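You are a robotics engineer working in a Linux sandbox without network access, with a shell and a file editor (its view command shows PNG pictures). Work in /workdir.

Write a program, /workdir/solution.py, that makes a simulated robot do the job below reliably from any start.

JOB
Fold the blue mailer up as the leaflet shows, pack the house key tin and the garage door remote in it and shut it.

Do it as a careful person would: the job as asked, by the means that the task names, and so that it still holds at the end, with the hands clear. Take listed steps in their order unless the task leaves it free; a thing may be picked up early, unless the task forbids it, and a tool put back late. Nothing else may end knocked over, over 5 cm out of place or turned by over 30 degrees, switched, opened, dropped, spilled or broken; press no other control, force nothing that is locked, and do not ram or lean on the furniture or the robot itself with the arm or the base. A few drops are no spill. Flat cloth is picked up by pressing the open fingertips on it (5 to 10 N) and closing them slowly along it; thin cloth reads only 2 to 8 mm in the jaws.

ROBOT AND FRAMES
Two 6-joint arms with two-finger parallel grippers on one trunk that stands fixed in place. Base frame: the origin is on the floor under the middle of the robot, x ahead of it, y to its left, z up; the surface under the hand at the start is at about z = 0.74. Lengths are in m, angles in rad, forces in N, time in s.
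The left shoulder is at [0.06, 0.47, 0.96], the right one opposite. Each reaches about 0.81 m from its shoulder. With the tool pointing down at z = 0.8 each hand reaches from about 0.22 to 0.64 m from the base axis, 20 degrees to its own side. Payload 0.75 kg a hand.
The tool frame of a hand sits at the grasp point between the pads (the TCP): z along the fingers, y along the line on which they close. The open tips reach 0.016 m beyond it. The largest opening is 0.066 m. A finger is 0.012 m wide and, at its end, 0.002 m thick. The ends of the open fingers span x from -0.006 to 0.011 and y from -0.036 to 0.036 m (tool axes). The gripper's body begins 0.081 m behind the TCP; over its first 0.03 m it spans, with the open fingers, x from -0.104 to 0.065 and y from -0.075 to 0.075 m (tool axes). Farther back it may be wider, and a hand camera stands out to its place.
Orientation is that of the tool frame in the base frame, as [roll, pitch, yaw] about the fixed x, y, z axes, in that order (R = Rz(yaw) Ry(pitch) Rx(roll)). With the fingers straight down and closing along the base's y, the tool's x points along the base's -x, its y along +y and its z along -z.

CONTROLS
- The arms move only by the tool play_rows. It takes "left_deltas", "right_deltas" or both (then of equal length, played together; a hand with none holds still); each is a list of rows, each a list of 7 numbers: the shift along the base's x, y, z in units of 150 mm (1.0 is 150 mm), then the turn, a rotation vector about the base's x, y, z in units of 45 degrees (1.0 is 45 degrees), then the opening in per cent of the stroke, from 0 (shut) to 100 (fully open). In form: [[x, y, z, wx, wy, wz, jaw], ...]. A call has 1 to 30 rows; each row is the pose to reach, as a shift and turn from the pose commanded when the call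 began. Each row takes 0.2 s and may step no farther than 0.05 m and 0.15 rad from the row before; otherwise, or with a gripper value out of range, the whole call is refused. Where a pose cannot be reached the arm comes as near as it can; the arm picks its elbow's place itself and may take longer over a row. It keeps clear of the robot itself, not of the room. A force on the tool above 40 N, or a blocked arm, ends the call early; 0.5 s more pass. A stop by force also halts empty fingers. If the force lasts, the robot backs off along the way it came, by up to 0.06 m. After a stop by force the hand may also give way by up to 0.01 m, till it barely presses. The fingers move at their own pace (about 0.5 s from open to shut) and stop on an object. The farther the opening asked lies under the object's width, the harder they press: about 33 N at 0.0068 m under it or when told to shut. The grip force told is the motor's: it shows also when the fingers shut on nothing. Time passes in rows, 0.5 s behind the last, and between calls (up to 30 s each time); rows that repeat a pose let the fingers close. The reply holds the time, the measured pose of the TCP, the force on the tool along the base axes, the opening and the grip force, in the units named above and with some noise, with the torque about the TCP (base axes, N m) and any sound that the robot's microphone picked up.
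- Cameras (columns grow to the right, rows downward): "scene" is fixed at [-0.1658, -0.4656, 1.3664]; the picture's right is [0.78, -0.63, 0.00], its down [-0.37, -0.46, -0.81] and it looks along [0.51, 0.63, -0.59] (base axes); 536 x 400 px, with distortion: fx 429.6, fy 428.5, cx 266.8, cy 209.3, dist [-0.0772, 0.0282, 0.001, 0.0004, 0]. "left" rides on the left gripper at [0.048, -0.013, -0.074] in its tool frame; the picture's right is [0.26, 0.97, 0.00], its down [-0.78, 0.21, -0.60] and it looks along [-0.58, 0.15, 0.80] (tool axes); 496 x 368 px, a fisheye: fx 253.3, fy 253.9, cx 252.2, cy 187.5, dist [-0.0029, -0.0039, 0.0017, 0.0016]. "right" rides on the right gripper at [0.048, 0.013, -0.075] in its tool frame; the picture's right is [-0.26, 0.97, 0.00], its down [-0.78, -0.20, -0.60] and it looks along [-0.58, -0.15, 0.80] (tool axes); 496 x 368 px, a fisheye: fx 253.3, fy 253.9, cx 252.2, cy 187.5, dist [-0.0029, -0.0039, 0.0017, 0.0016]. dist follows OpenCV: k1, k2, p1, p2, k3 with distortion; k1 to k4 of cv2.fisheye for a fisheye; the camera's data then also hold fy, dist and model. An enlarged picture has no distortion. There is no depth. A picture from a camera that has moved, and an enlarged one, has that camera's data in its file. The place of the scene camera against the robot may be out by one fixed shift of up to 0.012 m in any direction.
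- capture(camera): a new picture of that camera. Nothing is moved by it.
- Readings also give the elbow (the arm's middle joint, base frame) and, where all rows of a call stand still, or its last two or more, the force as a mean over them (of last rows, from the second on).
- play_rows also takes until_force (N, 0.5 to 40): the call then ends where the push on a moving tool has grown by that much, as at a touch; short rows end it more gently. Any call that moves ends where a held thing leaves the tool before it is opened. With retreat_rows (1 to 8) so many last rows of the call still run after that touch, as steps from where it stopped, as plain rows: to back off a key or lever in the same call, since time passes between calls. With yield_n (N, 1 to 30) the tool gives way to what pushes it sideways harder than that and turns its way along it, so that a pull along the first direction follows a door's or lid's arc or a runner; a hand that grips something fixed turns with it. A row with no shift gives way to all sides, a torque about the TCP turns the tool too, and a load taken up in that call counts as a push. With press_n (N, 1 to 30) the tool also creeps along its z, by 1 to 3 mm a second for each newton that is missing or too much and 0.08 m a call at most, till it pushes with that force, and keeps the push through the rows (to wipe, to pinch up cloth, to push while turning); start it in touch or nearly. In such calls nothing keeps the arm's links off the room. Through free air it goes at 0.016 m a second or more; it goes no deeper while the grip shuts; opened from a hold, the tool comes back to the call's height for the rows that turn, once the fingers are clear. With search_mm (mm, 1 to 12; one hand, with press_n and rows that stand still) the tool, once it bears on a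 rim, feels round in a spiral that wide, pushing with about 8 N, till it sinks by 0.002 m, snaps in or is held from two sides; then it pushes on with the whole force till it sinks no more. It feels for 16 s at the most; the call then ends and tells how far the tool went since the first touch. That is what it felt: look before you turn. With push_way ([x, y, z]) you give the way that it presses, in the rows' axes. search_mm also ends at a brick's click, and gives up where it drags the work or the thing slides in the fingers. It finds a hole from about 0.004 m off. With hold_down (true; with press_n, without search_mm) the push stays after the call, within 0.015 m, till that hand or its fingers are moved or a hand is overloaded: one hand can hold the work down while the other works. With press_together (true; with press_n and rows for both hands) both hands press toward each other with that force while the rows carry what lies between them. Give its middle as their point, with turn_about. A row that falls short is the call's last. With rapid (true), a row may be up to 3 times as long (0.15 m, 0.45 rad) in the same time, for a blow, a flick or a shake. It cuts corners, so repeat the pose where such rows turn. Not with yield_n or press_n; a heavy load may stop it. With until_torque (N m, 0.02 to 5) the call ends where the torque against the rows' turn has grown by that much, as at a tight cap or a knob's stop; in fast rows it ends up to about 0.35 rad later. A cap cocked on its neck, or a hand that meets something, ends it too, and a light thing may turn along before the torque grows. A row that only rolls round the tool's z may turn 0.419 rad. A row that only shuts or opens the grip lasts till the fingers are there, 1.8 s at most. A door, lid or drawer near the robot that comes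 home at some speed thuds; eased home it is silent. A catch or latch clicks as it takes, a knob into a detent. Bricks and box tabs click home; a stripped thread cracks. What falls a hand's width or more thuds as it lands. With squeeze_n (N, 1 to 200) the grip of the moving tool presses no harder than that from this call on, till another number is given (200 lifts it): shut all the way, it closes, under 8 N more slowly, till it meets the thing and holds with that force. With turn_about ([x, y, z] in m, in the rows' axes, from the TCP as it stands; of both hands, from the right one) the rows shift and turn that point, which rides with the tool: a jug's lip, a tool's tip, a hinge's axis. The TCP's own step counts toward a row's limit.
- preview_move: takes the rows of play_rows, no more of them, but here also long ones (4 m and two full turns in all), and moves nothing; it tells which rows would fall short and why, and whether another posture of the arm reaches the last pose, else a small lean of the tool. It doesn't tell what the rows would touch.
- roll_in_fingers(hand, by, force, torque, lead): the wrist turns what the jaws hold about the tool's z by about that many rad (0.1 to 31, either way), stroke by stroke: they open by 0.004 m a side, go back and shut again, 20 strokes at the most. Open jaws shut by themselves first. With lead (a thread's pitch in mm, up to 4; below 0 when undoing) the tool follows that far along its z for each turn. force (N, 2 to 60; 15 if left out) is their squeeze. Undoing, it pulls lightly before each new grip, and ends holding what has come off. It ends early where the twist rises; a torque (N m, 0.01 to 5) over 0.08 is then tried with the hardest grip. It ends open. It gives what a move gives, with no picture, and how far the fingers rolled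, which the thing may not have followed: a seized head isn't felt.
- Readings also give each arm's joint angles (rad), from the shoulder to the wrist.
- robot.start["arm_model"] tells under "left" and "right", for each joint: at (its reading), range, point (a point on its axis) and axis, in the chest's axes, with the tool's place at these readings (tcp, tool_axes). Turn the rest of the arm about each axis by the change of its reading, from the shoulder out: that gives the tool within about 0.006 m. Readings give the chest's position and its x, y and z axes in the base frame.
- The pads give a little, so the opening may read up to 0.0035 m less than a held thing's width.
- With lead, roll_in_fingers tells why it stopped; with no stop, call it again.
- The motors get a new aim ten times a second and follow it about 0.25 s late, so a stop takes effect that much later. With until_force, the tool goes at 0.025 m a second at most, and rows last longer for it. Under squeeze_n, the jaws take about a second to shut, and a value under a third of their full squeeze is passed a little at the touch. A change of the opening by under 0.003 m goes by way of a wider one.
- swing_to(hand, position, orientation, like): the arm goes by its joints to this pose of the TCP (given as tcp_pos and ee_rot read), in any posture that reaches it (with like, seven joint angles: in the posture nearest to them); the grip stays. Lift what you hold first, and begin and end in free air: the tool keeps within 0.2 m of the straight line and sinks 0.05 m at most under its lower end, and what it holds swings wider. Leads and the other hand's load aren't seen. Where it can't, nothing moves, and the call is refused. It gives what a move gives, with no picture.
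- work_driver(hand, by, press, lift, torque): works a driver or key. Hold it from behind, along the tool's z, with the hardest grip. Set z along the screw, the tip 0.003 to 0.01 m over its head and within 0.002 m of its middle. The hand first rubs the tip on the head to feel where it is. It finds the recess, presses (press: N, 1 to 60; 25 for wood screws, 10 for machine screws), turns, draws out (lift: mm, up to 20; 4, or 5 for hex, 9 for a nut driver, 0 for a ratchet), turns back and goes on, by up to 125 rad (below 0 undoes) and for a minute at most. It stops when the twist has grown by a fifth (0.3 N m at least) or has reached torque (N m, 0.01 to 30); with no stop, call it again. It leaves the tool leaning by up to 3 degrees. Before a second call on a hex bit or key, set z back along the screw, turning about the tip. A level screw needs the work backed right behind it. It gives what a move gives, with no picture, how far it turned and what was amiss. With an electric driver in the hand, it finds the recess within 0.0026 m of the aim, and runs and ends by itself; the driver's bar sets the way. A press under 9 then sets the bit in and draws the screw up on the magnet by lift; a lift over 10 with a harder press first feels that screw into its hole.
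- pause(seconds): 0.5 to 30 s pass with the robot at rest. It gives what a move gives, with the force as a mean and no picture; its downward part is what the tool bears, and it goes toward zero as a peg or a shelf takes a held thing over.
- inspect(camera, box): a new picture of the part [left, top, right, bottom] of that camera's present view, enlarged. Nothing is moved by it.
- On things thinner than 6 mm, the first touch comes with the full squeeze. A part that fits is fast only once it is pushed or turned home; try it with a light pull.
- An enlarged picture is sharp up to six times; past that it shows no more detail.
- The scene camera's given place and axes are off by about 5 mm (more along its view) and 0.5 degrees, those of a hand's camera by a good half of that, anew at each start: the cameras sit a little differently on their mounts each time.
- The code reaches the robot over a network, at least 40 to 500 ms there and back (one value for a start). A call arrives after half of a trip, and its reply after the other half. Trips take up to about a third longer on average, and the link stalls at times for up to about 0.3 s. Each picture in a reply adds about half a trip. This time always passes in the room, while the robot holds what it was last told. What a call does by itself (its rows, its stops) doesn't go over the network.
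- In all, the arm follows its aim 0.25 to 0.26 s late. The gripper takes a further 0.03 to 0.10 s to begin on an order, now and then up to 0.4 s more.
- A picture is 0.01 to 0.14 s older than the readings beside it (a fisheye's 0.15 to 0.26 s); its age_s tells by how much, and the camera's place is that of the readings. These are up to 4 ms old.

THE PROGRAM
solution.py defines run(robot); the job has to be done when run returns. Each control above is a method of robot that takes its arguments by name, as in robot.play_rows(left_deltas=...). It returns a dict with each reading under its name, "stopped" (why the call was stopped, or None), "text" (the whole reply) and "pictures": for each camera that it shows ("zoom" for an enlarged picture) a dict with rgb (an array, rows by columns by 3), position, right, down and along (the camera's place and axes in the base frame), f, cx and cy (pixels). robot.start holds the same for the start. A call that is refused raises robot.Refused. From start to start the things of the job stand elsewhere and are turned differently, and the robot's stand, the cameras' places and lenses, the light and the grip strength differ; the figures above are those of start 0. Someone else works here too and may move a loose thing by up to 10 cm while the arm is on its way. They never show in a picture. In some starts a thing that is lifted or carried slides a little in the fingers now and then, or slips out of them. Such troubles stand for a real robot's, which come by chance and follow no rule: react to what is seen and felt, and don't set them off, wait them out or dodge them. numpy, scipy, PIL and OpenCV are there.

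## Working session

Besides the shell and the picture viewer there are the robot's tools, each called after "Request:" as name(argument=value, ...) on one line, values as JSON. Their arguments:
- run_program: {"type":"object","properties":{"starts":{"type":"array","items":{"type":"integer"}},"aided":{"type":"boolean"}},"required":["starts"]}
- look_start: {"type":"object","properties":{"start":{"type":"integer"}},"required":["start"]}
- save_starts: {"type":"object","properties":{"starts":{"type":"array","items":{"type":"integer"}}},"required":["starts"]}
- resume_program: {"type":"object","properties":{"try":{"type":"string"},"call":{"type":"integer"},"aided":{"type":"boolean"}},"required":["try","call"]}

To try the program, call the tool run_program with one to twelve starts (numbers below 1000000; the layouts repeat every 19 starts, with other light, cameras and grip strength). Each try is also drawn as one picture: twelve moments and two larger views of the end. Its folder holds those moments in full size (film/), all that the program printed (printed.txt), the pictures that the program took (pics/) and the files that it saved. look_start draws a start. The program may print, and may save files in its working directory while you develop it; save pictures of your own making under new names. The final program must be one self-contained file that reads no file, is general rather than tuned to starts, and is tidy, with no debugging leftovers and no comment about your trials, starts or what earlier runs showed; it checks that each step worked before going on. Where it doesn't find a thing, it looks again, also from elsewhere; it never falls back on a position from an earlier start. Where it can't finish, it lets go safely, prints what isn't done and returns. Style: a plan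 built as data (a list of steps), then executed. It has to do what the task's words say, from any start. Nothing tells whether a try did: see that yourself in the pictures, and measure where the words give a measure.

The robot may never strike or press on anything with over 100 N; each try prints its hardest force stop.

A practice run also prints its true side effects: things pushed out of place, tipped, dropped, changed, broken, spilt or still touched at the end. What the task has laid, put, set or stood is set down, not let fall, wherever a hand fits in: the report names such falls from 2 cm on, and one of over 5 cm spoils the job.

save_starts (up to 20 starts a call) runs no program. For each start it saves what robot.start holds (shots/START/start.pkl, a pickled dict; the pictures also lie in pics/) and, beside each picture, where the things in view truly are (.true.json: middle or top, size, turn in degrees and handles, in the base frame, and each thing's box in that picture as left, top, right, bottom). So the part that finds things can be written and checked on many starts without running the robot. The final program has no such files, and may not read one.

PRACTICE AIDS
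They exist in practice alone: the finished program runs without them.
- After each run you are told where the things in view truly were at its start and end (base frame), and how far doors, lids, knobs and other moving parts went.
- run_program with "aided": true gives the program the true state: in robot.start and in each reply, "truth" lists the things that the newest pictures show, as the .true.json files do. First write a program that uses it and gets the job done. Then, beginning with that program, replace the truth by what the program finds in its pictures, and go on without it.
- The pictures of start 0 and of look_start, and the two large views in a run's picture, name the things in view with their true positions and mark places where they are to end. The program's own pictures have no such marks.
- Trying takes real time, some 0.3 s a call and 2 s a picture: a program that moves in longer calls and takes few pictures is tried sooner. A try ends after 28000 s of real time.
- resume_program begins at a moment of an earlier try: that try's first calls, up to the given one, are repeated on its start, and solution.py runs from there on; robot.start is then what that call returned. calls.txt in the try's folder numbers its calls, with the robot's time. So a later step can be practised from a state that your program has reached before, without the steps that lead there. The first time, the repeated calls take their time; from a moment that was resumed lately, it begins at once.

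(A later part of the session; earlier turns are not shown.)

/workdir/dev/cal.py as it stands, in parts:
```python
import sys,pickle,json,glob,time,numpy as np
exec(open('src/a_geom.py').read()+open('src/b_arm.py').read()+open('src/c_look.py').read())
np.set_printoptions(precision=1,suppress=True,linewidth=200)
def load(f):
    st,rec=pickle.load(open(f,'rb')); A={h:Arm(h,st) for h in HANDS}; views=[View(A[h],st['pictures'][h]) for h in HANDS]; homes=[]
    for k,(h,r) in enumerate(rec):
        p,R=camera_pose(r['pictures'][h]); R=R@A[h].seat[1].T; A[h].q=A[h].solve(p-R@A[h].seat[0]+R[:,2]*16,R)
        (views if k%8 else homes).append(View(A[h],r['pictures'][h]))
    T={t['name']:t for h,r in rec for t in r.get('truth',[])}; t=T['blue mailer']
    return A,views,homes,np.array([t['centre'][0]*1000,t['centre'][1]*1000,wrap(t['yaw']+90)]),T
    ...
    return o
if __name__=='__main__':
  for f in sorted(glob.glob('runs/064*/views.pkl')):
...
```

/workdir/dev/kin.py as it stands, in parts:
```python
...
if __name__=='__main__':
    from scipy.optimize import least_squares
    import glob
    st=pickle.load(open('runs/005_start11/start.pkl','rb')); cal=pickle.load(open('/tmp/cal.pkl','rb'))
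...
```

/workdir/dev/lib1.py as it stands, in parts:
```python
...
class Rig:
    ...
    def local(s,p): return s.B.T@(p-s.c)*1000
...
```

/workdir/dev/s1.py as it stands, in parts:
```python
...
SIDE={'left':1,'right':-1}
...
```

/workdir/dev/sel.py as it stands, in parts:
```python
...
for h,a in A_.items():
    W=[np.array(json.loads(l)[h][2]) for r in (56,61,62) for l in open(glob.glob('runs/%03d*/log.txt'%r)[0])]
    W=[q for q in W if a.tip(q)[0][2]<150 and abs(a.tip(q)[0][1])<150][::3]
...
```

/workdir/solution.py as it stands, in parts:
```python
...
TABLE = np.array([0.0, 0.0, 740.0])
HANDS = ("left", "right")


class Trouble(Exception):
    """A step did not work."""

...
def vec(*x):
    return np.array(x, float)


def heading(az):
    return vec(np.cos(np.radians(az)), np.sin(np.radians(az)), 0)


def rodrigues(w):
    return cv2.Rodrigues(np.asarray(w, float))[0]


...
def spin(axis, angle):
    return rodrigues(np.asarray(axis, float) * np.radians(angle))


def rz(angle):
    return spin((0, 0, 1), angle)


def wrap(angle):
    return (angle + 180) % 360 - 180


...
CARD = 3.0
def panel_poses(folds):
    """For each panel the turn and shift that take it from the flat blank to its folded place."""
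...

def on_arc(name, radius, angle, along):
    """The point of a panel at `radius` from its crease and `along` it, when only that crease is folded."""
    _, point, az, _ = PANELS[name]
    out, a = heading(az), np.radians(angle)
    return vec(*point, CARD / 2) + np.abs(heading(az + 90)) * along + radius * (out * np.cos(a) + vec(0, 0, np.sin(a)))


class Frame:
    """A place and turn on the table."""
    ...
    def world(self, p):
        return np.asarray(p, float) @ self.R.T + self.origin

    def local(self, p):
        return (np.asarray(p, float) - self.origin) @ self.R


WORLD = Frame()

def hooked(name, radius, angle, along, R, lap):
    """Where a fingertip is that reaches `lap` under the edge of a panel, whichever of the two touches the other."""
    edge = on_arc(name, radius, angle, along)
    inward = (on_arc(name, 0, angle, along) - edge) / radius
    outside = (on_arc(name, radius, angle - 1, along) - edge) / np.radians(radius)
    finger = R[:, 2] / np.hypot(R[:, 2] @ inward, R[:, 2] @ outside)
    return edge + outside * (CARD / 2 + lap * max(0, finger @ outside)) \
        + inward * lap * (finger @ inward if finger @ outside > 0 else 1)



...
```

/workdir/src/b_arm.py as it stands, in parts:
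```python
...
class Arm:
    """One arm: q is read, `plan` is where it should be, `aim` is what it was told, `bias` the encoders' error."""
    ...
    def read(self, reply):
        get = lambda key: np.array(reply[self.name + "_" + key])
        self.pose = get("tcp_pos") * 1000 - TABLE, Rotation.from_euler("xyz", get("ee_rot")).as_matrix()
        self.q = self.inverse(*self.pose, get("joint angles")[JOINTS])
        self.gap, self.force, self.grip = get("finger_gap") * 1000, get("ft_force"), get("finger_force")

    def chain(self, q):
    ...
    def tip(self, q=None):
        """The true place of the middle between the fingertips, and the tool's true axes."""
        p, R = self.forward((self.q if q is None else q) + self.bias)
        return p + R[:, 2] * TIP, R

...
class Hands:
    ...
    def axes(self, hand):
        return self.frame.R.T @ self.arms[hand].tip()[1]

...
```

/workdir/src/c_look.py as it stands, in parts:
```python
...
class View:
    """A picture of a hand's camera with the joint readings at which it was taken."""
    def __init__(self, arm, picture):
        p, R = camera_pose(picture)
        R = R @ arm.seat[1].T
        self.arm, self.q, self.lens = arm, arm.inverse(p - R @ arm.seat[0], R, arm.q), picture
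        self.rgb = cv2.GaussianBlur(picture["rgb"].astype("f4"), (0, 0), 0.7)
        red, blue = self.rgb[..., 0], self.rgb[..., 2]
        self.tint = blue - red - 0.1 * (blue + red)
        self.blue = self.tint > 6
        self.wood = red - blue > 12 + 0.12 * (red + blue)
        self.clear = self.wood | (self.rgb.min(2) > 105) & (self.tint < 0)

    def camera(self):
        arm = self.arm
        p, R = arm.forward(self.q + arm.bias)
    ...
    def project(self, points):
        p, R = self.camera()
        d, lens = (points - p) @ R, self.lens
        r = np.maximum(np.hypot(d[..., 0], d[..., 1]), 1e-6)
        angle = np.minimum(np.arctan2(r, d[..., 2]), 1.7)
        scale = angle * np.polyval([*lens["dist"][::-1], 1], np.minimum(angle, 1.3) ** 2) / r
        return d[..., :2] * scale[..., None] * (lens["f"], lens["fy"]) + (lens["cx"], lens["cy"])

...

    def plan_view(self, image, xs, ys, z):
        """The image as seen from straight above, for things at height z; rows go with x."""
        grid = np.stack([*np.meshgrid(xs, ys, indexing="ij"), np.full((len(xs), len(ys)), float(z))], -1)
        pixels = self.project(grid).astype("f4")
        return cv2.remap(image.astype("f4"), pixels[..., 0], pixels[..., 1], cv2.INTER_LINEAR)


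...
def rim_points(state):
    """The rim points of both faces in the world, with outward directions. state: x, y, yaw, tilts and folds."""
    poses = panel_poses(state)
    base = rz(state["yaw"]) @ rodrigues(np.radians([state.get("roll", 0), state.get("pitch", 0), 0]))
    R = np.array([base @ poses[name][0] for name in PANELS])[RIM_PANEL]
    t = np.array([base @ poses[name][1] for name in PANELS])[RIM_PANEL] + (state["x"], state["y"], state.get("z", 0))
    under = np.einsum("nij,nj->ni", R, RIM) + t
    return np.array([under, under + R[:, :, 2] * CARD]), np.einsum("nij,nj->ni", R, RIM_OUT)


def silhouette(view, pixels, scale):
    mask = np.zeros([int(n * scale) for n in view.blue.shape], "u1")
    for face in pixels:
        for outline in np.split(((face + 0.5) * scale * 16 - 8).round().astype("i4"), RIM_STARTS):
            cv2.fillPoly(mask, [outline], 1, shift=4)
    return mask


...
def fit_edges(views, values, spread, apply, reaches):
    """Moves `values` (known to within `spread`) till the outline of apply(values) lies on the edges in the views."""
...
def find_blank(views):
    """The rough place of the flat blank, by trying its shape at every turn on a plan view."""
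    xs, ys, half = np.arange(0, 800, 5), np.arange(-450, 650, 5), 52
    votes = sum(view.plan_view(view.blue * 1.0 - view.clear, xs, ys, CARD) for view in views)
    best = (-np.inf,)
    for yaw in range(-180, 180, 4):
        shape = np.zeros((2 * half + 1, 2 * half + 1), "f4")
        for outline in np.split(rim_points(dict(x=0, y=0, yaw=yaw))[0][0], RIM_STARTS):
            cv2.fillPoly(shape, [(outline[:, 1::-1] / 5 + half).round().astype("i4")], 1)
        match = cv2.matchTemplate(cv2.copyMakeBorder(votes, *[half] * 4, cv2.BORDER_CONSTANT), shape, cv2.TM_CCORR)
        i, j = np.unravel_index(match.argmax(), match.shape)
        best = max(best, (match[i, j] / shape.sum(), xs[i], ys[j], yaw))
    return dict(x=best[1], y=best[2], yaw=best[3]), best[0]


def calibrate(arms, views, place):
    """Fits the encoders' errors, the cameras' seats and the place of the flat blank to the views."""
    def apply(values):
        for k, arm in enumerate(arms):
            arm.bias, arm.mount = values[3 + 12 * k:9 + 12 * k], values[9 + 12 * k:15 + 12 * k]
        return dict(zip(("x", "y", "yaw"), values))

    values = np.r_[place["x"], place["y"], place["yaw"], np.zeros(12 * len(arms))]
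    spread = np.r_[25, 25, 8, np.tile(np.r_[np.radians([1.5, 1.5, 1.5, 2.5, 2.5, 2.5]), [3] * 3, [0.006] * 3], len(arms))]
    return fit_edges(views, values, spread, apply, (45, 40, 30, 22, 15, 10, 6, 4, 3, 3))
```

View /workdir/pics/m0.png

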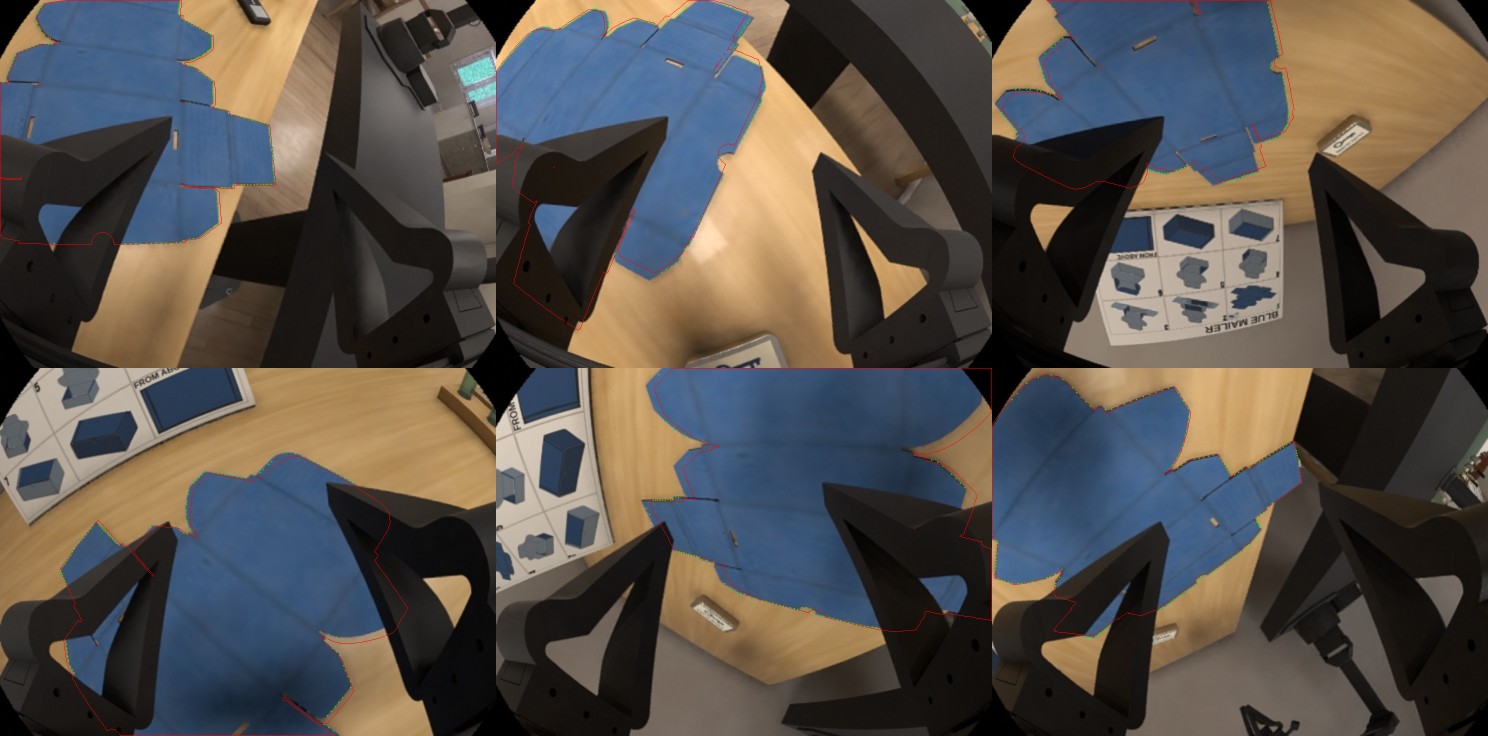

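```bash
cd /workdir && cat > dev/cal2.py <<'E'
exec(open('dev/cal.py').read().split("if __name__")[0])
def grav(a,q):
    p,R,A,P=a.chain(q); P=P/1000
    ms=[(1,0.8,(P[1]+P[2])/2),(2,0.35,P[2]+(P[4]-P[2])*0.35),(3,0.4,P[2]+(P[4]-P[2])*0.85),(4,0.12,P[4]+R[:,2]*0.04),(5,0.7,P[4]+R[:,2]*0.11-R[:,0]*0.012)]
    return np.array([sum(np.cross(c-P[i],[0,0,-9.81*m])@A[i] for k,m,c in ms if k>=i) for i in range(6)])
for f in sys.argv[1:]:
    A,views,homes,true,T=load(f); arms=list(A.values()); place,_=find_blank(views); st,err,sd=calibrate(arms,views,place)
    v0=np.r_[st['x'],st['y'],st['yaw'],np.concatenate([np.r_[a.bias,a.mount] for a in arms])]
    for v in views: v.q0=v.q.copy(); v.g=grav(v.arm,v.q); v.l0=dict(v.lens); v.lens=dict(v.lens)
    for name,sf,sc,sb in (('const',0,0,0),('lens',1,0,0),('sag',0,1,0),('lash',0,0,1),('all',1,1,1)):
        def apply(x):
            for k,a in enumerate(arms):
                a.bias,a.mount=x[3+12*k:9+12*k],x[9+12*k:15+12*k]; e=x[27+15*k:42+15*k]
                for v in views:
                    if v.arm is a:
                        v.q=v.q0+e[3:9]*v.g+e[9:15]*np.tanh(v.g/.05); l=v.l0; v.lens.update(f=l['f']*(1+e[0]),fy=l['fy']*(1+e[0]),cx=l['cx']+e[1],cy=l['cy']+e[2])
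            return dict(zip(('x','y','yaw'),x))
        spread=np.r_[25,25,8,np.tile(np.r_[np.radians([1.5,1.5,1.5,2.5,2.5,2.5]),[4]*3,[.006]*3],2),np.tile(np.r_[np.array([.01,2,2])*sf,np.radians([0,.3,.5,1,1,1])*sc,np.radians([0,0,0,.5,.5,.5])*sb],2)]+1e-9
        keep={}
        def ap(x): keep['x']=x; return apply(x)
        st,err,sd=fit_edges(views,np.r_[v0,np.zeros(30)],spread,ap,(6,4,3,3)); x=keep['x']
        print(f[9:16],name,np.array(list(st.values()))-true,'%.3f'%np.mean(np.minimum(abs(np.concatenate(err)),1.5)),'|'.join('m%s f%.1f c%s s%s b%s'%(a.mount[:3],x[27+15*k]*100,x[28+15*k:30+15*k],np.degrees(x[31+15*k:36+15*k]),np.degrees(x[39+15*k:42+15*k])) for k,a in enumerate(arms)).replace('  ',' '))
E
(python3 dev/cal2.py runs/064_start14/views.pkl > /tmp/a.txt & python3 dev/cal2.py runs/064_start4/views.pkl runs/064_start16/views.pkl; wait; cat /tmp/a.txt)
```

```text
start4/ const [-4.2  2.4 -0.1] 0.312 m[ 1.7 -0.3 -3.9] f-0.0 c[-0. 0.] s[ 0. -0. -0. 0. 0.] b[-0. 0. 0.]|m[ 6.2 -1.8 -5.7] f-0.0 c[-0. -0.] s[-0. 0. -0. 0. -0.] b[-0. 0. -0.]
start4/ lens [-4.2  2.5 -0.1] 0.302 m[ 0.9 -0.8 -2.6] f-0.5 c[-0.8 -0.3] s[ 0. -0. -0. 0. 0.] b[-0. 0. 0.]|m[ 6.1 -1.7 -5.5] f-0.1 c[ 0. -0.] s[-0. 0. -0. 0. -0.] b[-0. 0. -0.]
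start4/ sag [-3.5  3.2 -0. ] 0.289 m[ 1.8 -0.4 -3.6] f-0.0 c[-0. 0.] s[ 0. -0.2 0.1 0.3 0.3] b[-0. 0. 0.]|m[ 6.2 -1.9 -6. ] f-0.0 c[-0. -0.] s[-0.  0. -0.2 0. -0.1] b[-0. 0. -0.]
start4/ lash [-3.6  2.7 -0.1] 0.301 m[ 1.7 -0.2 -4.1] f-0.0 c[-0. -0.] s[ 0. -0. 0. 0. -0.] b[-0. -0. 0.]|m[ 6.3 -1.9 -5.9] f-0.0 c[-0. 0.] s[-0. -0. -0. -0. -0.] b[-0.1 0. -0. ]
start4/ all [-3.7  3.2 -0.1] 0.272 m[ 1. -0.5 -2.6] f-0.5 c[-0.6 -0.1] s[-0. -0.2 0.3 0.3 -0. ] b[-0.1 0.  0.1]|m[ 6.1 -2.1 -5.6] f-0.2 c[-0.3 -0.2] s[-0. -0. -0. -0. -0.] b[-0.1 0. -0. ]
start16 const [ 1.6  0.3 -0. ] 0.312 m[-0.4 -0.5 1.3] f-0.0 c[-0. 0.] s[-0. 0. -0. 0. -0.] b[-0. 0. -0.]|m[-4. -0.1 2.1] f-0.0 c[0. 0.] s[-0. 0. -0. 0. -0.] b[-0. 0. -0.]
start16 lens [ 1.6  0.2 -0. ] 0.305 m[-1.2 -0.5 1.8] f-0.3 c[-0.1 0.9] s[-0. 0. -0. 0. -0.] b[-0. 0. -0.]|m[-4.4 -0.  2.4] f-0.2 c[0.1 0.3] s[-0. 0. -0. 0. -0.] b[-0. 0. -0.]
start16 sag [ 2.5  0.1 -0.1] 0.287 m[-0.3 -0.3 1.6] f-0.0 c[-0. 0.] s[-0.1 -0.1 0.1 0.2 -0.2] b[ 0. 0. -0.]|m[-4. -0.2 2.3] f-0.0 c[0. 0.] s[-0. -0.1 0.  0.2 0. ] b[-0. -0. 0.]
start16 lash [2.1 0.7 0. ] 0.291 m[-0.2 -0.5 1.7] f-0.0 c[-0. 0.] s[-0. -0. -0. 0. -0.] b[ 0.  0.1 -0.1]|m[-4. -0.3 1.7] f-0.0 c[0. 0.] s[-0. -0. -0. 0. -0.] b[-0.1 0. -0. ]
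start16 all [ 2.5 -0.1 -0. ] 0.271 m[-0.9 -0.5 2. ] f-0.2 c[-0.2 0.7] s[-0. -0.1 -0.1 0.1 -0.1] b[ 0.  0.1 -0.1]|m[-4.6 -0.3 2.6] f-0.3 c[0.2 0.4] s[-0.1 -0.  0.3 0.3 -0. ] b[-0.1 -0.1 -0. ]
start14 const [ 2.2 -1.7 -0.5] 0.290 m[-3.5 2.  1.3] f-0.0 c[0. 0.] s[-0. 0. -0. 0. 0.] b[-0. 0. 0.]|m[-5.5 0.6 5. ] f-0.0 c[-0. 0.] s[-0. -0. 0. 0. -0.] b[ 0. 0. -0.]
start14 lens [ 2.2 -1.8 -0.5] 0.283 m[-3.5 2.1 1.3] f0.0 c[0.4 0.2] s[-0. 0. -0. 0. 0.] b[-0. 0. 0.]|m[-6.  0.5 5.8] f-0.3 c[-0.1 0.2] s[-0. -0. 0. -0. -0.] b[ 0. 0. -0.]
start14 sag [ 2.5 -1.8 -0.4] 0.271 m[-3.5 2.1 1.4] f-0.0 c[ 0. -0.] s[ 0.  0.1 -0.1 -0.  0. ] b[-0. -0. 0.]|m[-5.6 0.4 5.2] f-0.0 c[0. 0.] s[-0.1 0.2 0.1 -0.1 0.1] b[0. 0. 0.]
start14 lash [ 2.3 -2.  -0.5] 0.278 m[-3.6 2.2 1.1] f-0.0 c[0. 0.] s[-0. 0. 0. 0. 0.] b[-0.1 0.  0. ]|m[-5.4 0.5 5.4] f-0.0 c[-0. 0.] s[-0. 0. -0. 0. -0.] b[ 0.1 0. -0. ]
start14 all [ 2.5 -1.9 -0.5] 0.259 m[-3.7 2.6 1.8] f-0.2 c[ 0.9 -0. ] s[-0.  0.1 0.2 0.1 0. ] b[-0.1 -0.1 0. ]|m[-5.9 0.5 5.8] f-0.3 c[0.1 0.1] s[-0.  0.2 -0.1 -0.2 -0. ] b[ 0.1 0. -0. ]
```

```bash
cd /workdir && cat > dev/cal3.py <<'E'
exec(open('dev/cal.py').read().split("if __name__")[0])
for f in sys.argv[1:]:
    A,views,homes,true,T=load(f); arms=list(A.values()); place,_=find_blank(views); st,err,sd=calibrate(arms,views,place)
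    v0=np.r_[st['x'],st['y'],st['yaw'],np.concatenate([np.r_[a.bias,a.mount] for a in arms])]
    for a in arms: a.p0=a.points.copy(); a.t0=a.tcp.copy()
    W={a:[np.array(json.loads(l)[a.name][2]) for r in (56,61,62) for l in open(glob.glob('runs/%03d*/log.txt'%r)[0])] for a in arms}
    W={a:[q for q in W[a] if a.tip(q)[0][2]<150 and abs(a.tip(q)[0][1])<150][::5] for a in arms}
    tips=lambda st:[Frame(st['x'],st['y'],st['yaw']).local([a.tip(q)[0] for q in W[a]]) for a in arms]; t0=tips(st)
    for name,sb,sl,sp in (('base',1,0,25),('links',0,1,25),('both',1,1,25),('pin',0,0,.4),('pin+b',1,0,.4)):
        def apply(x):
            for k,a in enumerate(arms):
                a.bias,a.mount=x[3+12*k:9+12*k],x[9+12*k:15+12*k]; e=x[27+9*k:36+9*k]
                a.points=a.p0+e[:3]; a.points[2:]+=e[3:6]; a.points[4:]+=e[6:9]; a.tcp=a.t0+e[:3]+e[3:6]+e[6:9]
            return dict(zip(('x','y','yaw'),x))
        spread=np.r_[sp,sp,sp,np.tile(np.r_[np.radians([1.5,1.5,1.5,2.5,2.5,2.5]),[4]*3,[.006]*3],2),np.tile(np.r_[[4*sb]*3,[2*sl]*6],2)]+1e-9
        keep={}
        def ap(x): keep['x']=x; return apply(x)
        v=np.r_[v0,np.zeros(18)]
        if sp<1: v[:3]=true
        st,err,sd=fit_edges(views,v,spread,ap,(12,8,6,4,3,3)); x=keep['x']
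        print(f[9:16],name,np.array(list(st.values()))-true,'%.3f'%np.mean(np.minimum(abs(np.concatenate(err)),1.5)),'|'.join('%s %s d%s'%(a.mount[:3],x[27+9*k:36+9*k],(t-t_).mean(0)) for k,(a,t,t_) in enumerate(zip(arms,tips(st),t0))).replace('  ',' '))
E
(python3 dev/cal3.py runs/064_start14/views.pkl > /tmp/a.txt & python3 dev/cal3.py runs/064_start4/views.pkl; wait; cat /tmp/a.txt)
```

```text
start4/ base [-4.1  2.4 -0.1] 0.306 [ 1.8 -0.2 -4. ] [ 0. -0.4 -0.8 -0. -0. -0. -0. -0. -0. ] d[-0.1 -0.1 -0.1]|[ 6.3 -1.9 -5.9] [-0.1 0.4 -1.4 -0. -0. -0.  0.  0.  0. ] d[ 0.1 0.1 -0.4]
start4/ links [-3.7  3.  -0.1] 0.289 [ 1.8 0.2 -4.4] [-0. -0. -0. -0.2 0.3 -0.6 0.1 -1.1 -0.7] d[-0.5 0.2 -0.3]|[ 6.3 -1.8 -5.5] [ 0.  0. -0. -0.1 0.1 0.  0.8 0.8 -0.1] d[-0.  0.1 -0.2]
start4/ both [-4.1  2.7 -0.1] 0.286 [ 1.9 0.3 -4.4] [ 0. -0.2 -0.8 -0.2 0.3 -0.5 0. -1. -0.7] d[-0.5 0.1 -0.4]|[ 6.4 -1.9 -5.7] [-0.1 0.2 -1.3 -0.1 -0. -0.  0.5 0.5 0.1] d[ 0.1 0.1 -0.4]
start4/ pin [-1.4  0.8 -0.2] 0.391 [ 0.9 -0.2 -2.7] [ 0. -0. 0. 0. -0. 0. 0. -0. -0.] d[0. 1.2 0.7]|[ 6.2 -1.8 -5.8] [ 0. 0. -0. 0. -0. 0. 0. 0. -0.] d[-0.1 0.6 -0.1]
start4/ pin+b [-0.1  0.  -0.1] 0.307 [ 1.8 -0.2 -4. ] [ 4.3 -2.6 -0.7 -0. -0. -0. -0. -0. -0. ] d[-0.1 -0.1 -0.1]|[ 6.3 -1.9 -5.9] [ 3.3 -1.5 -1.3 -0. -0. -0.  0.  0.  0. ] d[ 0.1 0.2 -0.4]
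start14 base [ 2.  -1.8 -0.5] 0.277 [-3.5 2.  1.3] [ 0.  0.1 -0.7 -0. -0.  0.  0.  0.  0. ] d[-0.  0.1 0.1]|[-5.6 0.3 4.9] [-0. -0.1 -2.8 -0.  0.  0.  0. -0.  0. ] d[-0.1 -0.1 -0.6]
start14 links [ 2.3 -1.4 -0.5] 0.274 [-3.6 1.7 1.2] [ 0.  0. -0. -0.1 0.1 -0.3 -0.3 0.6 -0.1] d[ 0.  0.1 -0.1]|[-5.5 0.7 5.1] [ 0. -0. -0. -0.8 0.5 0.  0.6 -0.2 0.2] d[-0.1 -0. -0.1]
start14 both [ 2.  -1.6 -0.5] 0.266 [-3.5 1.8 1.5] [ 0.  0.4 -0.8 -0. -0.2 0.1 -0.4 0.6 0.1] d[0.1 0.2 0.1]|[-5.5 0.4 5.2] [-0. -0.4 -2.3 -0.6 0.5 0.3 0.3 -0.2 0.2] d[-0.1 -0.1 -0.4]
start14 pin [ 0.6 -0.5 -0.3] 0.313 [-3.1 2.  0.8] [-0. 0. -0. -0. -0. -0. -0. -0. -0.] d[ 0.5 -0.6 -0.4]|[-5.6 0.6 5.1] [ 0. 0. -0. -0. 0. 0. 0. 0. 0.] d[ 0. -0.1 0. ]
start14 pin+b [ 0.  -0.  -0.2] 0.278 [-3.4 2.  1.3] [-3.1 0.5 -0.7 -0. -0. -0.  0.  0.  0. ] d[0. 0.1 0.1]|[-5.6 0.3 4.9] [ 0.7 0.3 -2.8 -0.  0.  0.  0. -0.  0. ] d[-0.1 -0.1 -0.6]
```

```bash
cd /workdir && cat > /tmp/v.py <<'E'
exec(open('dev/cal.py').read().split("if __name__")[0])
rows=[];S={}
for f in sorted(glob.glob('runs/064*/views.pkl')):
    A,views,homes,true,T=load(f); place,_=find_blank(views); st,err,sd=calibrate(list(A.values()),views,place); S[f]={h:(a.bias,a.mount) for h,a in A.items()}
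    col=[]
    for v,n in zip(homes,('house key tin','garage door remote')):
        c=np.array(T[n]['centre'])*1000; col.append(cv2.resize(v.lens['rgb'],(248,184),interpolation=cv2.INTER_AREA))
        col.append(v.plan_view(v.lens['rgb'],c[0]+np.arange(-75,75)*.8,c[1]+np.arange(-124,124)*.8,16).astype('u1'))
    rows.append(np.vstack(col))
cv2.imwrite('pics/m0.png',np.hstack(rows)[...,::-1]); pickle.dump(S,open('/tmp/S.pkl','wb')); print(T['house key tin'],T['garage door remote'])
E
python3 /tmp/v.py
```

```text
{'name': 'house key tin', 'centre': [0.491, 0.293, 0.75], 'size': [0.082, 0.05, 0.016], 'yaw': -102.0, 'tilt': 5, 'foot_top_z': [0.74, 0.76]} {'name': 'garage door remote', 'centre': [0.457, -0.238, 0.748], 'size': [0.072, 0.044, 0.016], 'yaw': 4.0, 'tilt': 0, 'foot_top_z': [0.74, 0.756]}
```

View /workdir/pics/m0.png

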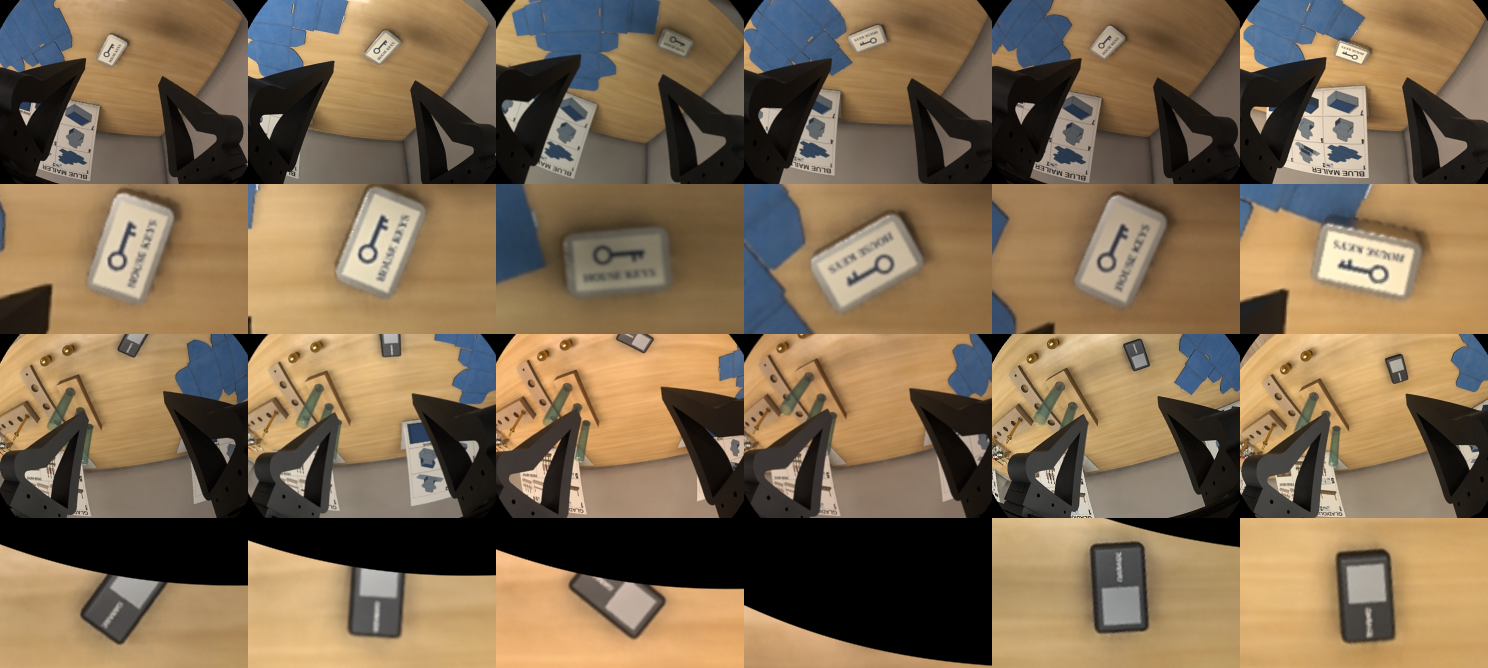

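```bash
cd /workdir && cat >> src/c_look.py <<'E'


# ---------------------------------------------------------------- the things to pack

THINGS = {"house key tin": (82.0, 50.0), "garage door remote": (72.0, 44.0)}
THICK = 16.0


def draw_top(name):
    """The brightness of a thing's top at 4 px a mm, and of a 4 mm border of table; rows go along its length."""
    length, width = THINGS[name]
    top = np.full((int(length + 8) * 4, int(width + 8) * 4), 0.75, "f4")
    at = lambda along, across: (int((across + width / 2 + 4) * 4), int((along + length / 2 + 4) * 4))
    patch = lambda a, b, shade: cv2.rectangle(top, at(*a), at(*b), shade, -1)
    if name == "house key tin":
        patch((-41, -25), (41, 25), 0.7)
        patch((-36, -21), (36, 21), 1)
        patch((-31, -16), (31, -9), 0.62)
        cv2.circle(top, at(-18, 7), 29, 0.2, 12)
        for a, b in (((-10, 5.2), (25, 8.8)), ((14, -1), (17, 6)), ((20, -2), (23, 6))):
            patch(a, b, 0.2)
    else:
        patch((-36, -22), (36, 22), 0.2)
        patch((-30, -15), (0, 15), 0.8)
        patch((5, -2), (30, 2), 0.65)
    return top
E
cat > /tmp/v.py <<'E'
exec(open('dev/cal.py').read().split("if __name__")[0])
S=pickle.load(open('/tmp/S.pkl','rb')); out=[]
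for s,k,n,d in ((11,0,'house key tin',(-5.8,5.4)),(16,0,'house key tin',(1.6,.2)),(7,1,'garage door remote',(3.8,1.1)),(4,1,'garage door remote',(-4,2.5))):
    f='runs/064_start%d/views.pkl'%s; A,views,homes,true,T=load(f)
    for h,a in A.items(): a.bias,a.mount=S[f][h]
    v=homes[k]; c=np.array(T[n]['centre'])*1000; F=Frame(c[0]+d[0],c[1]+d[1],T[n]['yaw'])
    g=np.stack([*np.meshgrid(np.arange(-220,220)/4,np.arange(-140,140)/4,indexing='ij'),np.full((440,280),16.)],-1); px=v.project(F.world(g)).astype('f4')
    o=cv2.remap(v.lens['rgb'],px[...,0],px[...,1],cv2.INTER_CUBIC)[...,::-1].copy(); o[20::40,::4]=(0,0,255); o[::4,20::40]=(0,0,255); out.append(o)
    if k==0 and s==16 or s==4:
        t=draw_top(n); b=np.zeros((440,280),'f4'); y,x=(440-len(t))//2,(280-t.shape[1])//2; b[y:y+len(t),x:x+t.shape[1]]=t; b=np.repeat((b*255).astype('u1')[...,None],3,2); b[20::40,::4]=(0,0,255); b[::4,20::40]=(0,0,255); out.append(b)
cv2.imwrite('pics/m0.png',np.hstack(out))
E
python3 /tmp/v.py
```

```text
(no output)
```

View /workdir/pics/m0.png

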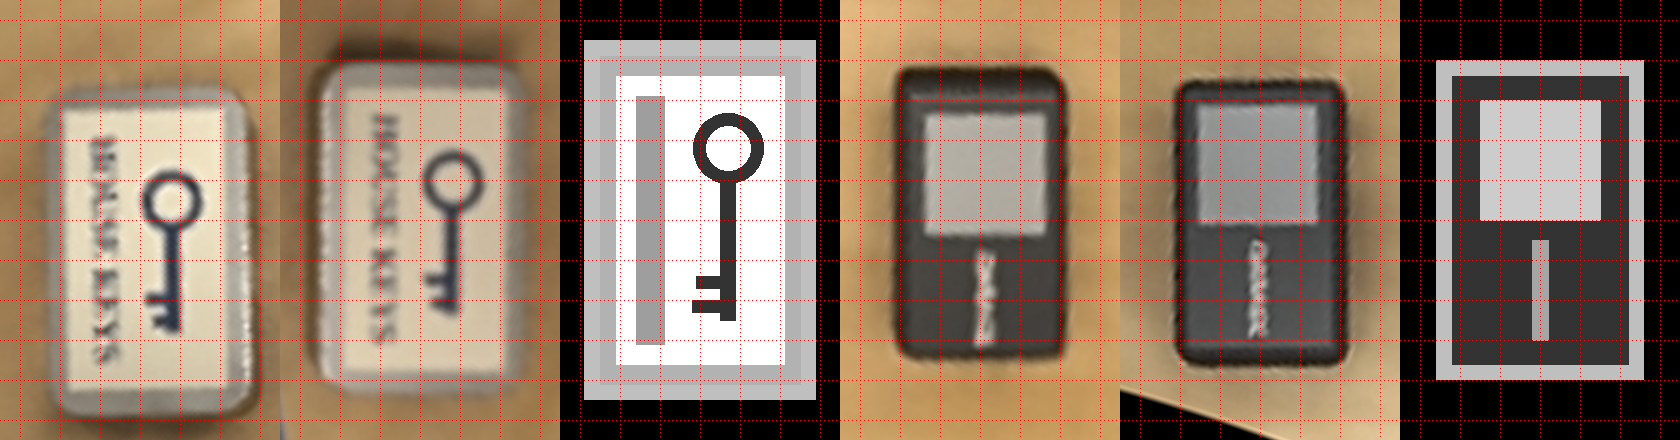

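```bash
cd /workdir && mkdir -p dev/old && cp -r src dev/old/src_ctx7 && python3 - <<'E'
s=open('src/c_look.py').read()
s=s[:s.index("def calibrate(arms")]
s=s.replace('''        self.clear = self.wood | (self.rgb.min(2) > 105) & (self.tint < 0)
''','''        self.clear = self.wood | (self.rgb.min(2) > 105) & (self.tint < 0)
        self.votes = cv2.resize(self.blue * np.float32(1) - self.clear, None, fx=0.5, fy=0.5,
                                interpolation=cv2.INTER_AREA)
''').replace('''    def plan_view(self, image, xs, ys, z):
        """The image as seen from straight above, for things at height z; rows go with x."""
        grid = np.stack([*np.meshgrid(xs, ys, indexing="ij"), np.full((len(xs), len(ys)), float(z))], -1)
        pixels = self.project(grid).astype("f4")
''','''    def flatten(self, image, xs, ys, origin, axes=np.eye(3)):
        """The image as it lies on the xy plane of the given axes; rows go with x."""
        pixels = self.project(origin + xs[:, None, None] * axes[:, 0] + ys[:, None] * axes[:, 1]).astype("f4")
''').replace("view.plan_view(view.blue * 1.0 - view.clear, xs, ys, CARD)","view.flatten(view.blue * 1.0 - view.clear, xs, ys, UP * CARD)")
s=s.replace('''    return dict(x=best[1], y=best[2], yaw=best[3]), best[0]''','''    return dict(x=best[1], y=best[2], yaw=best[3])''')
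s=s.replace('''    poses = panel_poses(state)
    base = rz(state["yaw"]) @ rodrigues(np.radians([state.get("roll", 0), state.get("pitch", 0), 0]))
''','''    poses = panel_poses(state)
    base = rz(state["yaw"]) @ tilt_of(state)
''')
s+='''def calibrate(arms, views):
    """Fits the encoders' errors, the cameras' seats and the place of the flat blank to the views."""
    def apply(values):
        for k, arm in enumerate(arms):
            arm.bias, arm.mount = values[3 + 12 * k:9 + 12 * k], values[9 + 12 * k:15 + 12 * k]
        return dict(zip(("x", "y", "yaw"), values))

    values = np.zeros(3 + 12 * len(arms))
    apply(values)
    values[:3] = list(find_blank(views).values())
    per_arm = np.r_[np.radians([1.5, 1.5, 1.5, 2.5, 2.5, 2.5]), [4] * 3, [0.006] * 3]
    spread = np.r_[25, 25, 8, np.tile(per_arm, len(arms))]
    return fit_edges(views, values, spread, apply, (45, 40, 30, 22, 15, 10, 6, 4, 3, 3))


def descend(cost, size, steps):
    """A pattern search from zero, one value at a time."""
    x = np.zeros(size)
    best = cost(x)
    for step in steps:
        for _ in range(8):
            before = best
            for move in np.r_[np.eye(size), -np.eye(size)] * step:
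                if (tried := cost(x + move)) < best:
                    x, best = x + move, tried
            if best == before:
                break
    return x, best


def misfit(views, state):
    """The share of the mailer's area in the views that the model gets wrong."""
    wrong = right = 0
    for view in views:
        mask = silhouette(view, view.project(rim_points(state)[0]), 1) > 0
        patches = cv2.connectedComponents(view.blue.astype("u1"))[1]
        ours = np.isin(patches, np.unique(patches[mask & view.blue]))
        wrong += (mask & view.clear).sum() + (ours & ~mask).sum()
        right += (mask & view.blue).sum()
    return (wrong + 1) / (wrong + right + 1)


def fit_mailer(views, expected, spreads):
    """The mailer's state in the views, and how well each fitted value is known. spreads: how far each may be off."""
    loose = [key for key in spreads if spreads[key] >= 5]
    moved = lambda x: {**expected, **{k: expected.get(k, 0) + spreads[k] * v for k, v in zip(loose, x)}}

    def cost(x):
        points = rim_points(moved(x))[0]
        return 12 * np.log1p(x ** 2).sum() - sum(view.votes[silhouette(view, view.project(points), 0.5) > 0].sum()
                                                 for view in views)

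    rough = moved(descend(cost, len(loose), (1.5, 0.7, 0.3, 0.12))[0])
    state, _, doubt = fit_edges(views, vec(*[rough.get(key, 0) for key in spreads]), vec(*spreads.values()),
                                lambda values: {**expected, **dict(zip(spreads, values))}, (14, 9, 5, 3))
    return state, dict(zip(spreads, doubt))


# ---------------------------------------------------------------- the things to pack

TIN, REMOTE = "house key tin", "garage door remote"
SIZES = {TIN: (82.0, 50.0), REMOTE: (72.0, 44.0)}
THICK = 16.0


def draw_top(name, pitch):
    """The shades of a thing's top at `pitch` mm a pixel, with the places of its rows (lengthwise) and columns."""
    length, width = SIZES[name]
    top = np.full((int(length * 4), int(width * 4)), 0.7 if name == TIN else 0.25, "f4")
    at = lambda along, across: (int((across + width / 2) * 4), int((along + length / 2) * 4))
    patch = lambda a, b, shade: cv2.rectangle(top, at(*a), at(*b), shade, -1)
    if name == TIN:
        patch((-35, -20), (35, 20), 1)
        patch((-29, -14), (29, -7), 0.66)
        cv2.circle(top, at(-12.5, 7), 25, 0.25, 10)
        for a, b in (((-6, 5.2), (21, 8.8)), ((11, 0.5), (13.5, 6)), ((16, 0.5), (20, 6))):
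            patch(a, b, 0.25)
    else:
        patch((-29, -15), (1, 15), 0.8)
        patch((5, -2), (29, 2), 0.65)
    xs, ys = (np.arange(-(n := (size - 4) // (2 * pitch)), n + 1) * pitch for size in (length, width))
    top = cv2.GaussianBlur(top, (0, 0), 2 * pitch + 1)
    return map_coordinates(top, np.meshgrid((xs + length / 2) * 4, (ys + width / 2) * 4, indexing="ij")), xs, ys


def fit_thing(view, name, middle, axes, shifts, turns):
    """Moves a thing's top along and about its own axes, by the given steps, till it matches the picture."""
    top, xs, ys = draw_top(name, 1)
    grey, steps = view.rgb[..., :2].mean(2), np.r_[shifts, np.radians(turns)]
    moves = np.diag(steps)[steps > 0]
    pose = lambda x: (middle + axes @ (x @ moves)[:3], axes @ rodrigues((x @ moves)[3:]))
    cost = lambda x: -cv2.matchTemplate(view.flatten(grey, xs, ys, *pose(x)), top, cv2.TM_CCOEFF_NORMED)[0, 0]
    x, best = descend(cost, len(moves), (1, 0.5, 0.25, 0.12))
    return -best, *pose(x)


def find_thing(view, name, middle, reach, axes=np.eye(3)):
    """The best match (score, middle, axes) for a thing's top in the xy plane of `axes`, within `reach` of `middle`."""
    top, grid = draw_top(name, 2)[0], np.arange(-reach - 46, reach + 47, 2.0)
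    flat = view.flatten(cv2.GaussianBlur(view.rgb[..., :2].mean(2), (0, 0), 0.7), grid, grid, middle, axes)
    centre, matches = (len(grid) - 1) / 2, []
    for yaw in range(0, 360, 6):
        turned = cv2.warpAffine(flat, cv2.getRotationMatrix2D((centre, centre), -yaw, 1), flat.shape)
        match = cv2.matchTemplate(turned, top, cv2.TM_CCOEFF_NORMED)
        match[cv2.matchTemplate(turned, top, cv2.TM_CCOEFF) < 25 * top.var() * top.size] = 0
        place = np.unravel_index(match.argmax(), match.shape)
        offset = (place + (np.array(top.shape) - 1) / 2 - centre) * 2
        matches.append((match[place], middle + axes @ rz(yaw) @ vec(*offset, 0), axes @ rz(yaw)))
    matches.sort(key=lambda match: -match[0])
    return max((fit_thing(view, name, p, R, (2, 2, 0), (0, 0, 3)) for _, p, R in matches[:4]), key=lambda m: m[0])
'''
open('src/c_look.py','w').write(s)
s=open('src/a_geom.py').read()
s=s.replace('HANDS = ("left", "right")\n','HANDS = ("left", "right")\nSIDE = {"left": 1, "right": -1}\nOTHER = {"left": "right", "right": "left"}\nUP = np.array([0.0, 0.0, 1.0])\n')
s=s.replace("from scipy.optimize import least_squares\n","")
s=s.replace('''def on_arc(''','''def tilt_of(state):
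    return rodrigues(np.radians([state.get("roll", 0), state.get("pitch", 0), 0]))


def on_panel(name, u, v, folds, z=0.0):
    """Where a point of the flat blank is when it is folded."""
    R, t = panel_poses(folds)[name]
    return R @ vec(u, v, z) + t


def edge_grip(u, v, az, side):
    """A tip pose that pinches the flat blank: fingers along the azimuth, the tool's y up (side 1) or down (-1)."""
    return vec(u, v, CARD / 2), np.c_[np.cross(UP * side, heading(az)), UP * side, heading(az)]


def folded(name, pose, folds):
    """Where a pose that rides on a panel of the flat blank is when it is folded."""
    R, t = panel_poses(folds)[name]
    return R @ pose[0] + t, R @ pose[1]


def swung(pose, pivot, axis, angle):
    E = spin(axis, angle)
    return pivot + E @ (pose[0] - pivot), E @ pose[1]


def rolled(pose, angle, rim):
    """A pose that rides on the mailer when that is rolled about a line along u, `rim` from its middle."""
    return swung(pose, vec(0, -np.sign(angle) * rim, 0), (1, 0, 0), angle)


def backed(pose, distance):
    return pose[0] - pose[1][:, 2] * distance, pose[1]


def on_arc(''')
s=s.replace('''        return (np.asarray(p, float) - self.origin) @ self.R


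WORLD = Frame()
''','''        return (np.asarray(p, float) - self.origin) @ self.R

    def near(self, other, distance, turn):
        return np.linalg.norm(self.origin - other.origin) < distance and abs(wrap(self.yaw - other.yaw)) < turn

    def carried(self, pose, goal, share):
        """A pose in this frame after riding with it `share` of the way to `goal`."""
        on_way = Frame(*(self.origin + (goal.origin - self.origin) * share)[:2],
                       self.yaw + wrap(goal.yaw - self.yaw) * share)
        return self.local(on_way.world(pose[0])), self.R.T @ on_way.R @ pose[1]


WORLD = Frame()

''')
open('src/a_geom.py','w').write(s.rstrip()+'\n')
E
cat > /tmp/v.py <<'E'
exec(open('dev/cal.py').read().split("if __name__")[0])
for n in range(19):
    st=pickle.load(open(f'shots/{n}/start.pkl','rb')); o=''
    for h,name in (('left',TIN),('right',REMOTE)):
        T={t['name']:t for f in glob.glob(f'shots/{n}/pics/*.true.json') for t in json.load(open(f))['things']}[name]; v=View(Arm(h,st),st['pictures'][h]); t0=time.time()
        sc,p,R=find_thing(v,name,vec(420,340*SIDE[h],16),200); sc2=find_thing(v,REMOTE if name==TIN else TIN,vec(420,340*SIDE[h],16),200)[0]
        o+=' | %.2f (other %.2f) d%s %.0f'%(sc,sc2,(p[:2]-np.array(T['centre'][:2])*1000).round(),wrap(np.degrees(np.arctan2(R[1,0],R[0,0]))-T['yaw']))
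    print(n,o,'%.1fs'%(time.time()-t0))
E
python3 /tmp/v.py
```

```text
0  | 0.86 (other 0.71) d[-11. -16.] 3 | 0.97 (other 0.26) d[  5. -26.] 3 1.3s
1  | 0.88 (other 0.70) d[ -0. -12.] 3 | 0.94 (other 0.27) d[-9. -8.] -4 1.6s
2  | 0.83 (other 0.70) d[-19. -30.] 5 | 0.72 (other 0.28) d[ 131. -151.] 98 1.3s
3  | 0.87 (other 0.70) d[6. 5.] 3 | 0.71 (other 0.24) d[ 209. -186.] -57 1.4s
4  | 0.84 (other 0.69) d[  6. -14.] -2 | 0.94 (other 0.27) d[19.  4.] 3 1.1s
5  | 0.87 (other 0.74) d[-0.  2.] 0 | 0.91 (other 0.28) d[-10.  17.] -2 1.3s
6  | 0.26 (other 0.72) d[-148. -231.] -166 | 0.76 (other 0.25) d[ -61. -266.] -18 1.2s
7  | 0.87 (other 0.76) d[ -6. -16.] 3 | 0.92 (other 0.25) d[8. 3.] 5 1.5s
8  | 0.89 (other 0.71) d[16.  1.] -3 | 0.75 (other 0.25) d[ 34. -39.] -180 1.5s
9  | 0.65 (other 0.72) d[10. 12.] 3 | 0.76 (other 0.23) d[-7. 20.] 87 1.3s
10  | 0.87 (other 0.70) d[-16.   9.] 1 | 0.83 (other 0.25) d[ 7. -3.] -5 1.2s
11  | 0.81 (other 0.70) d[ -2. -36.] 1 | 0.87 (other 0.27) d[-15.  -2.] -0 1.7s
12  | 0.89 (other 0.74) d[-8. -5.] 1 | 0.95 (other 0.26) d[ 7. -8.] -3 1.7s
13  | 0.63 (other 0.72) d[  9. -14.] 3 | 0.74 (other 0.28) d[  73. -221.] 126 1.5s
14  | 0.83 (other 0.72) d[10. 19.] -5 | 0.88 (other 0.26) d[-25.  -6.] -2 1.7s
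15  | 0.83 (other 0.78) d[10.  1.] -1 | 0.86 (other 0.26) d[ 10. -11.] 2 1.5s
16  | 0.77 (other 0.73) d[-30.  -0.] 6 | 0.90 (other 0.25) d[-0.  3.] 2 1.7s
17  | 0.31 (other 0.72) d[  5. -53.] 115 | 0.86 (other 0.28) d[ 3. 10.] 2 1.6s
18  | 0.86 (other 0.73) d[ -9. -17.] -1 | 0.96 (other 0.28) d[-6.  1.] 0 1.6s
```

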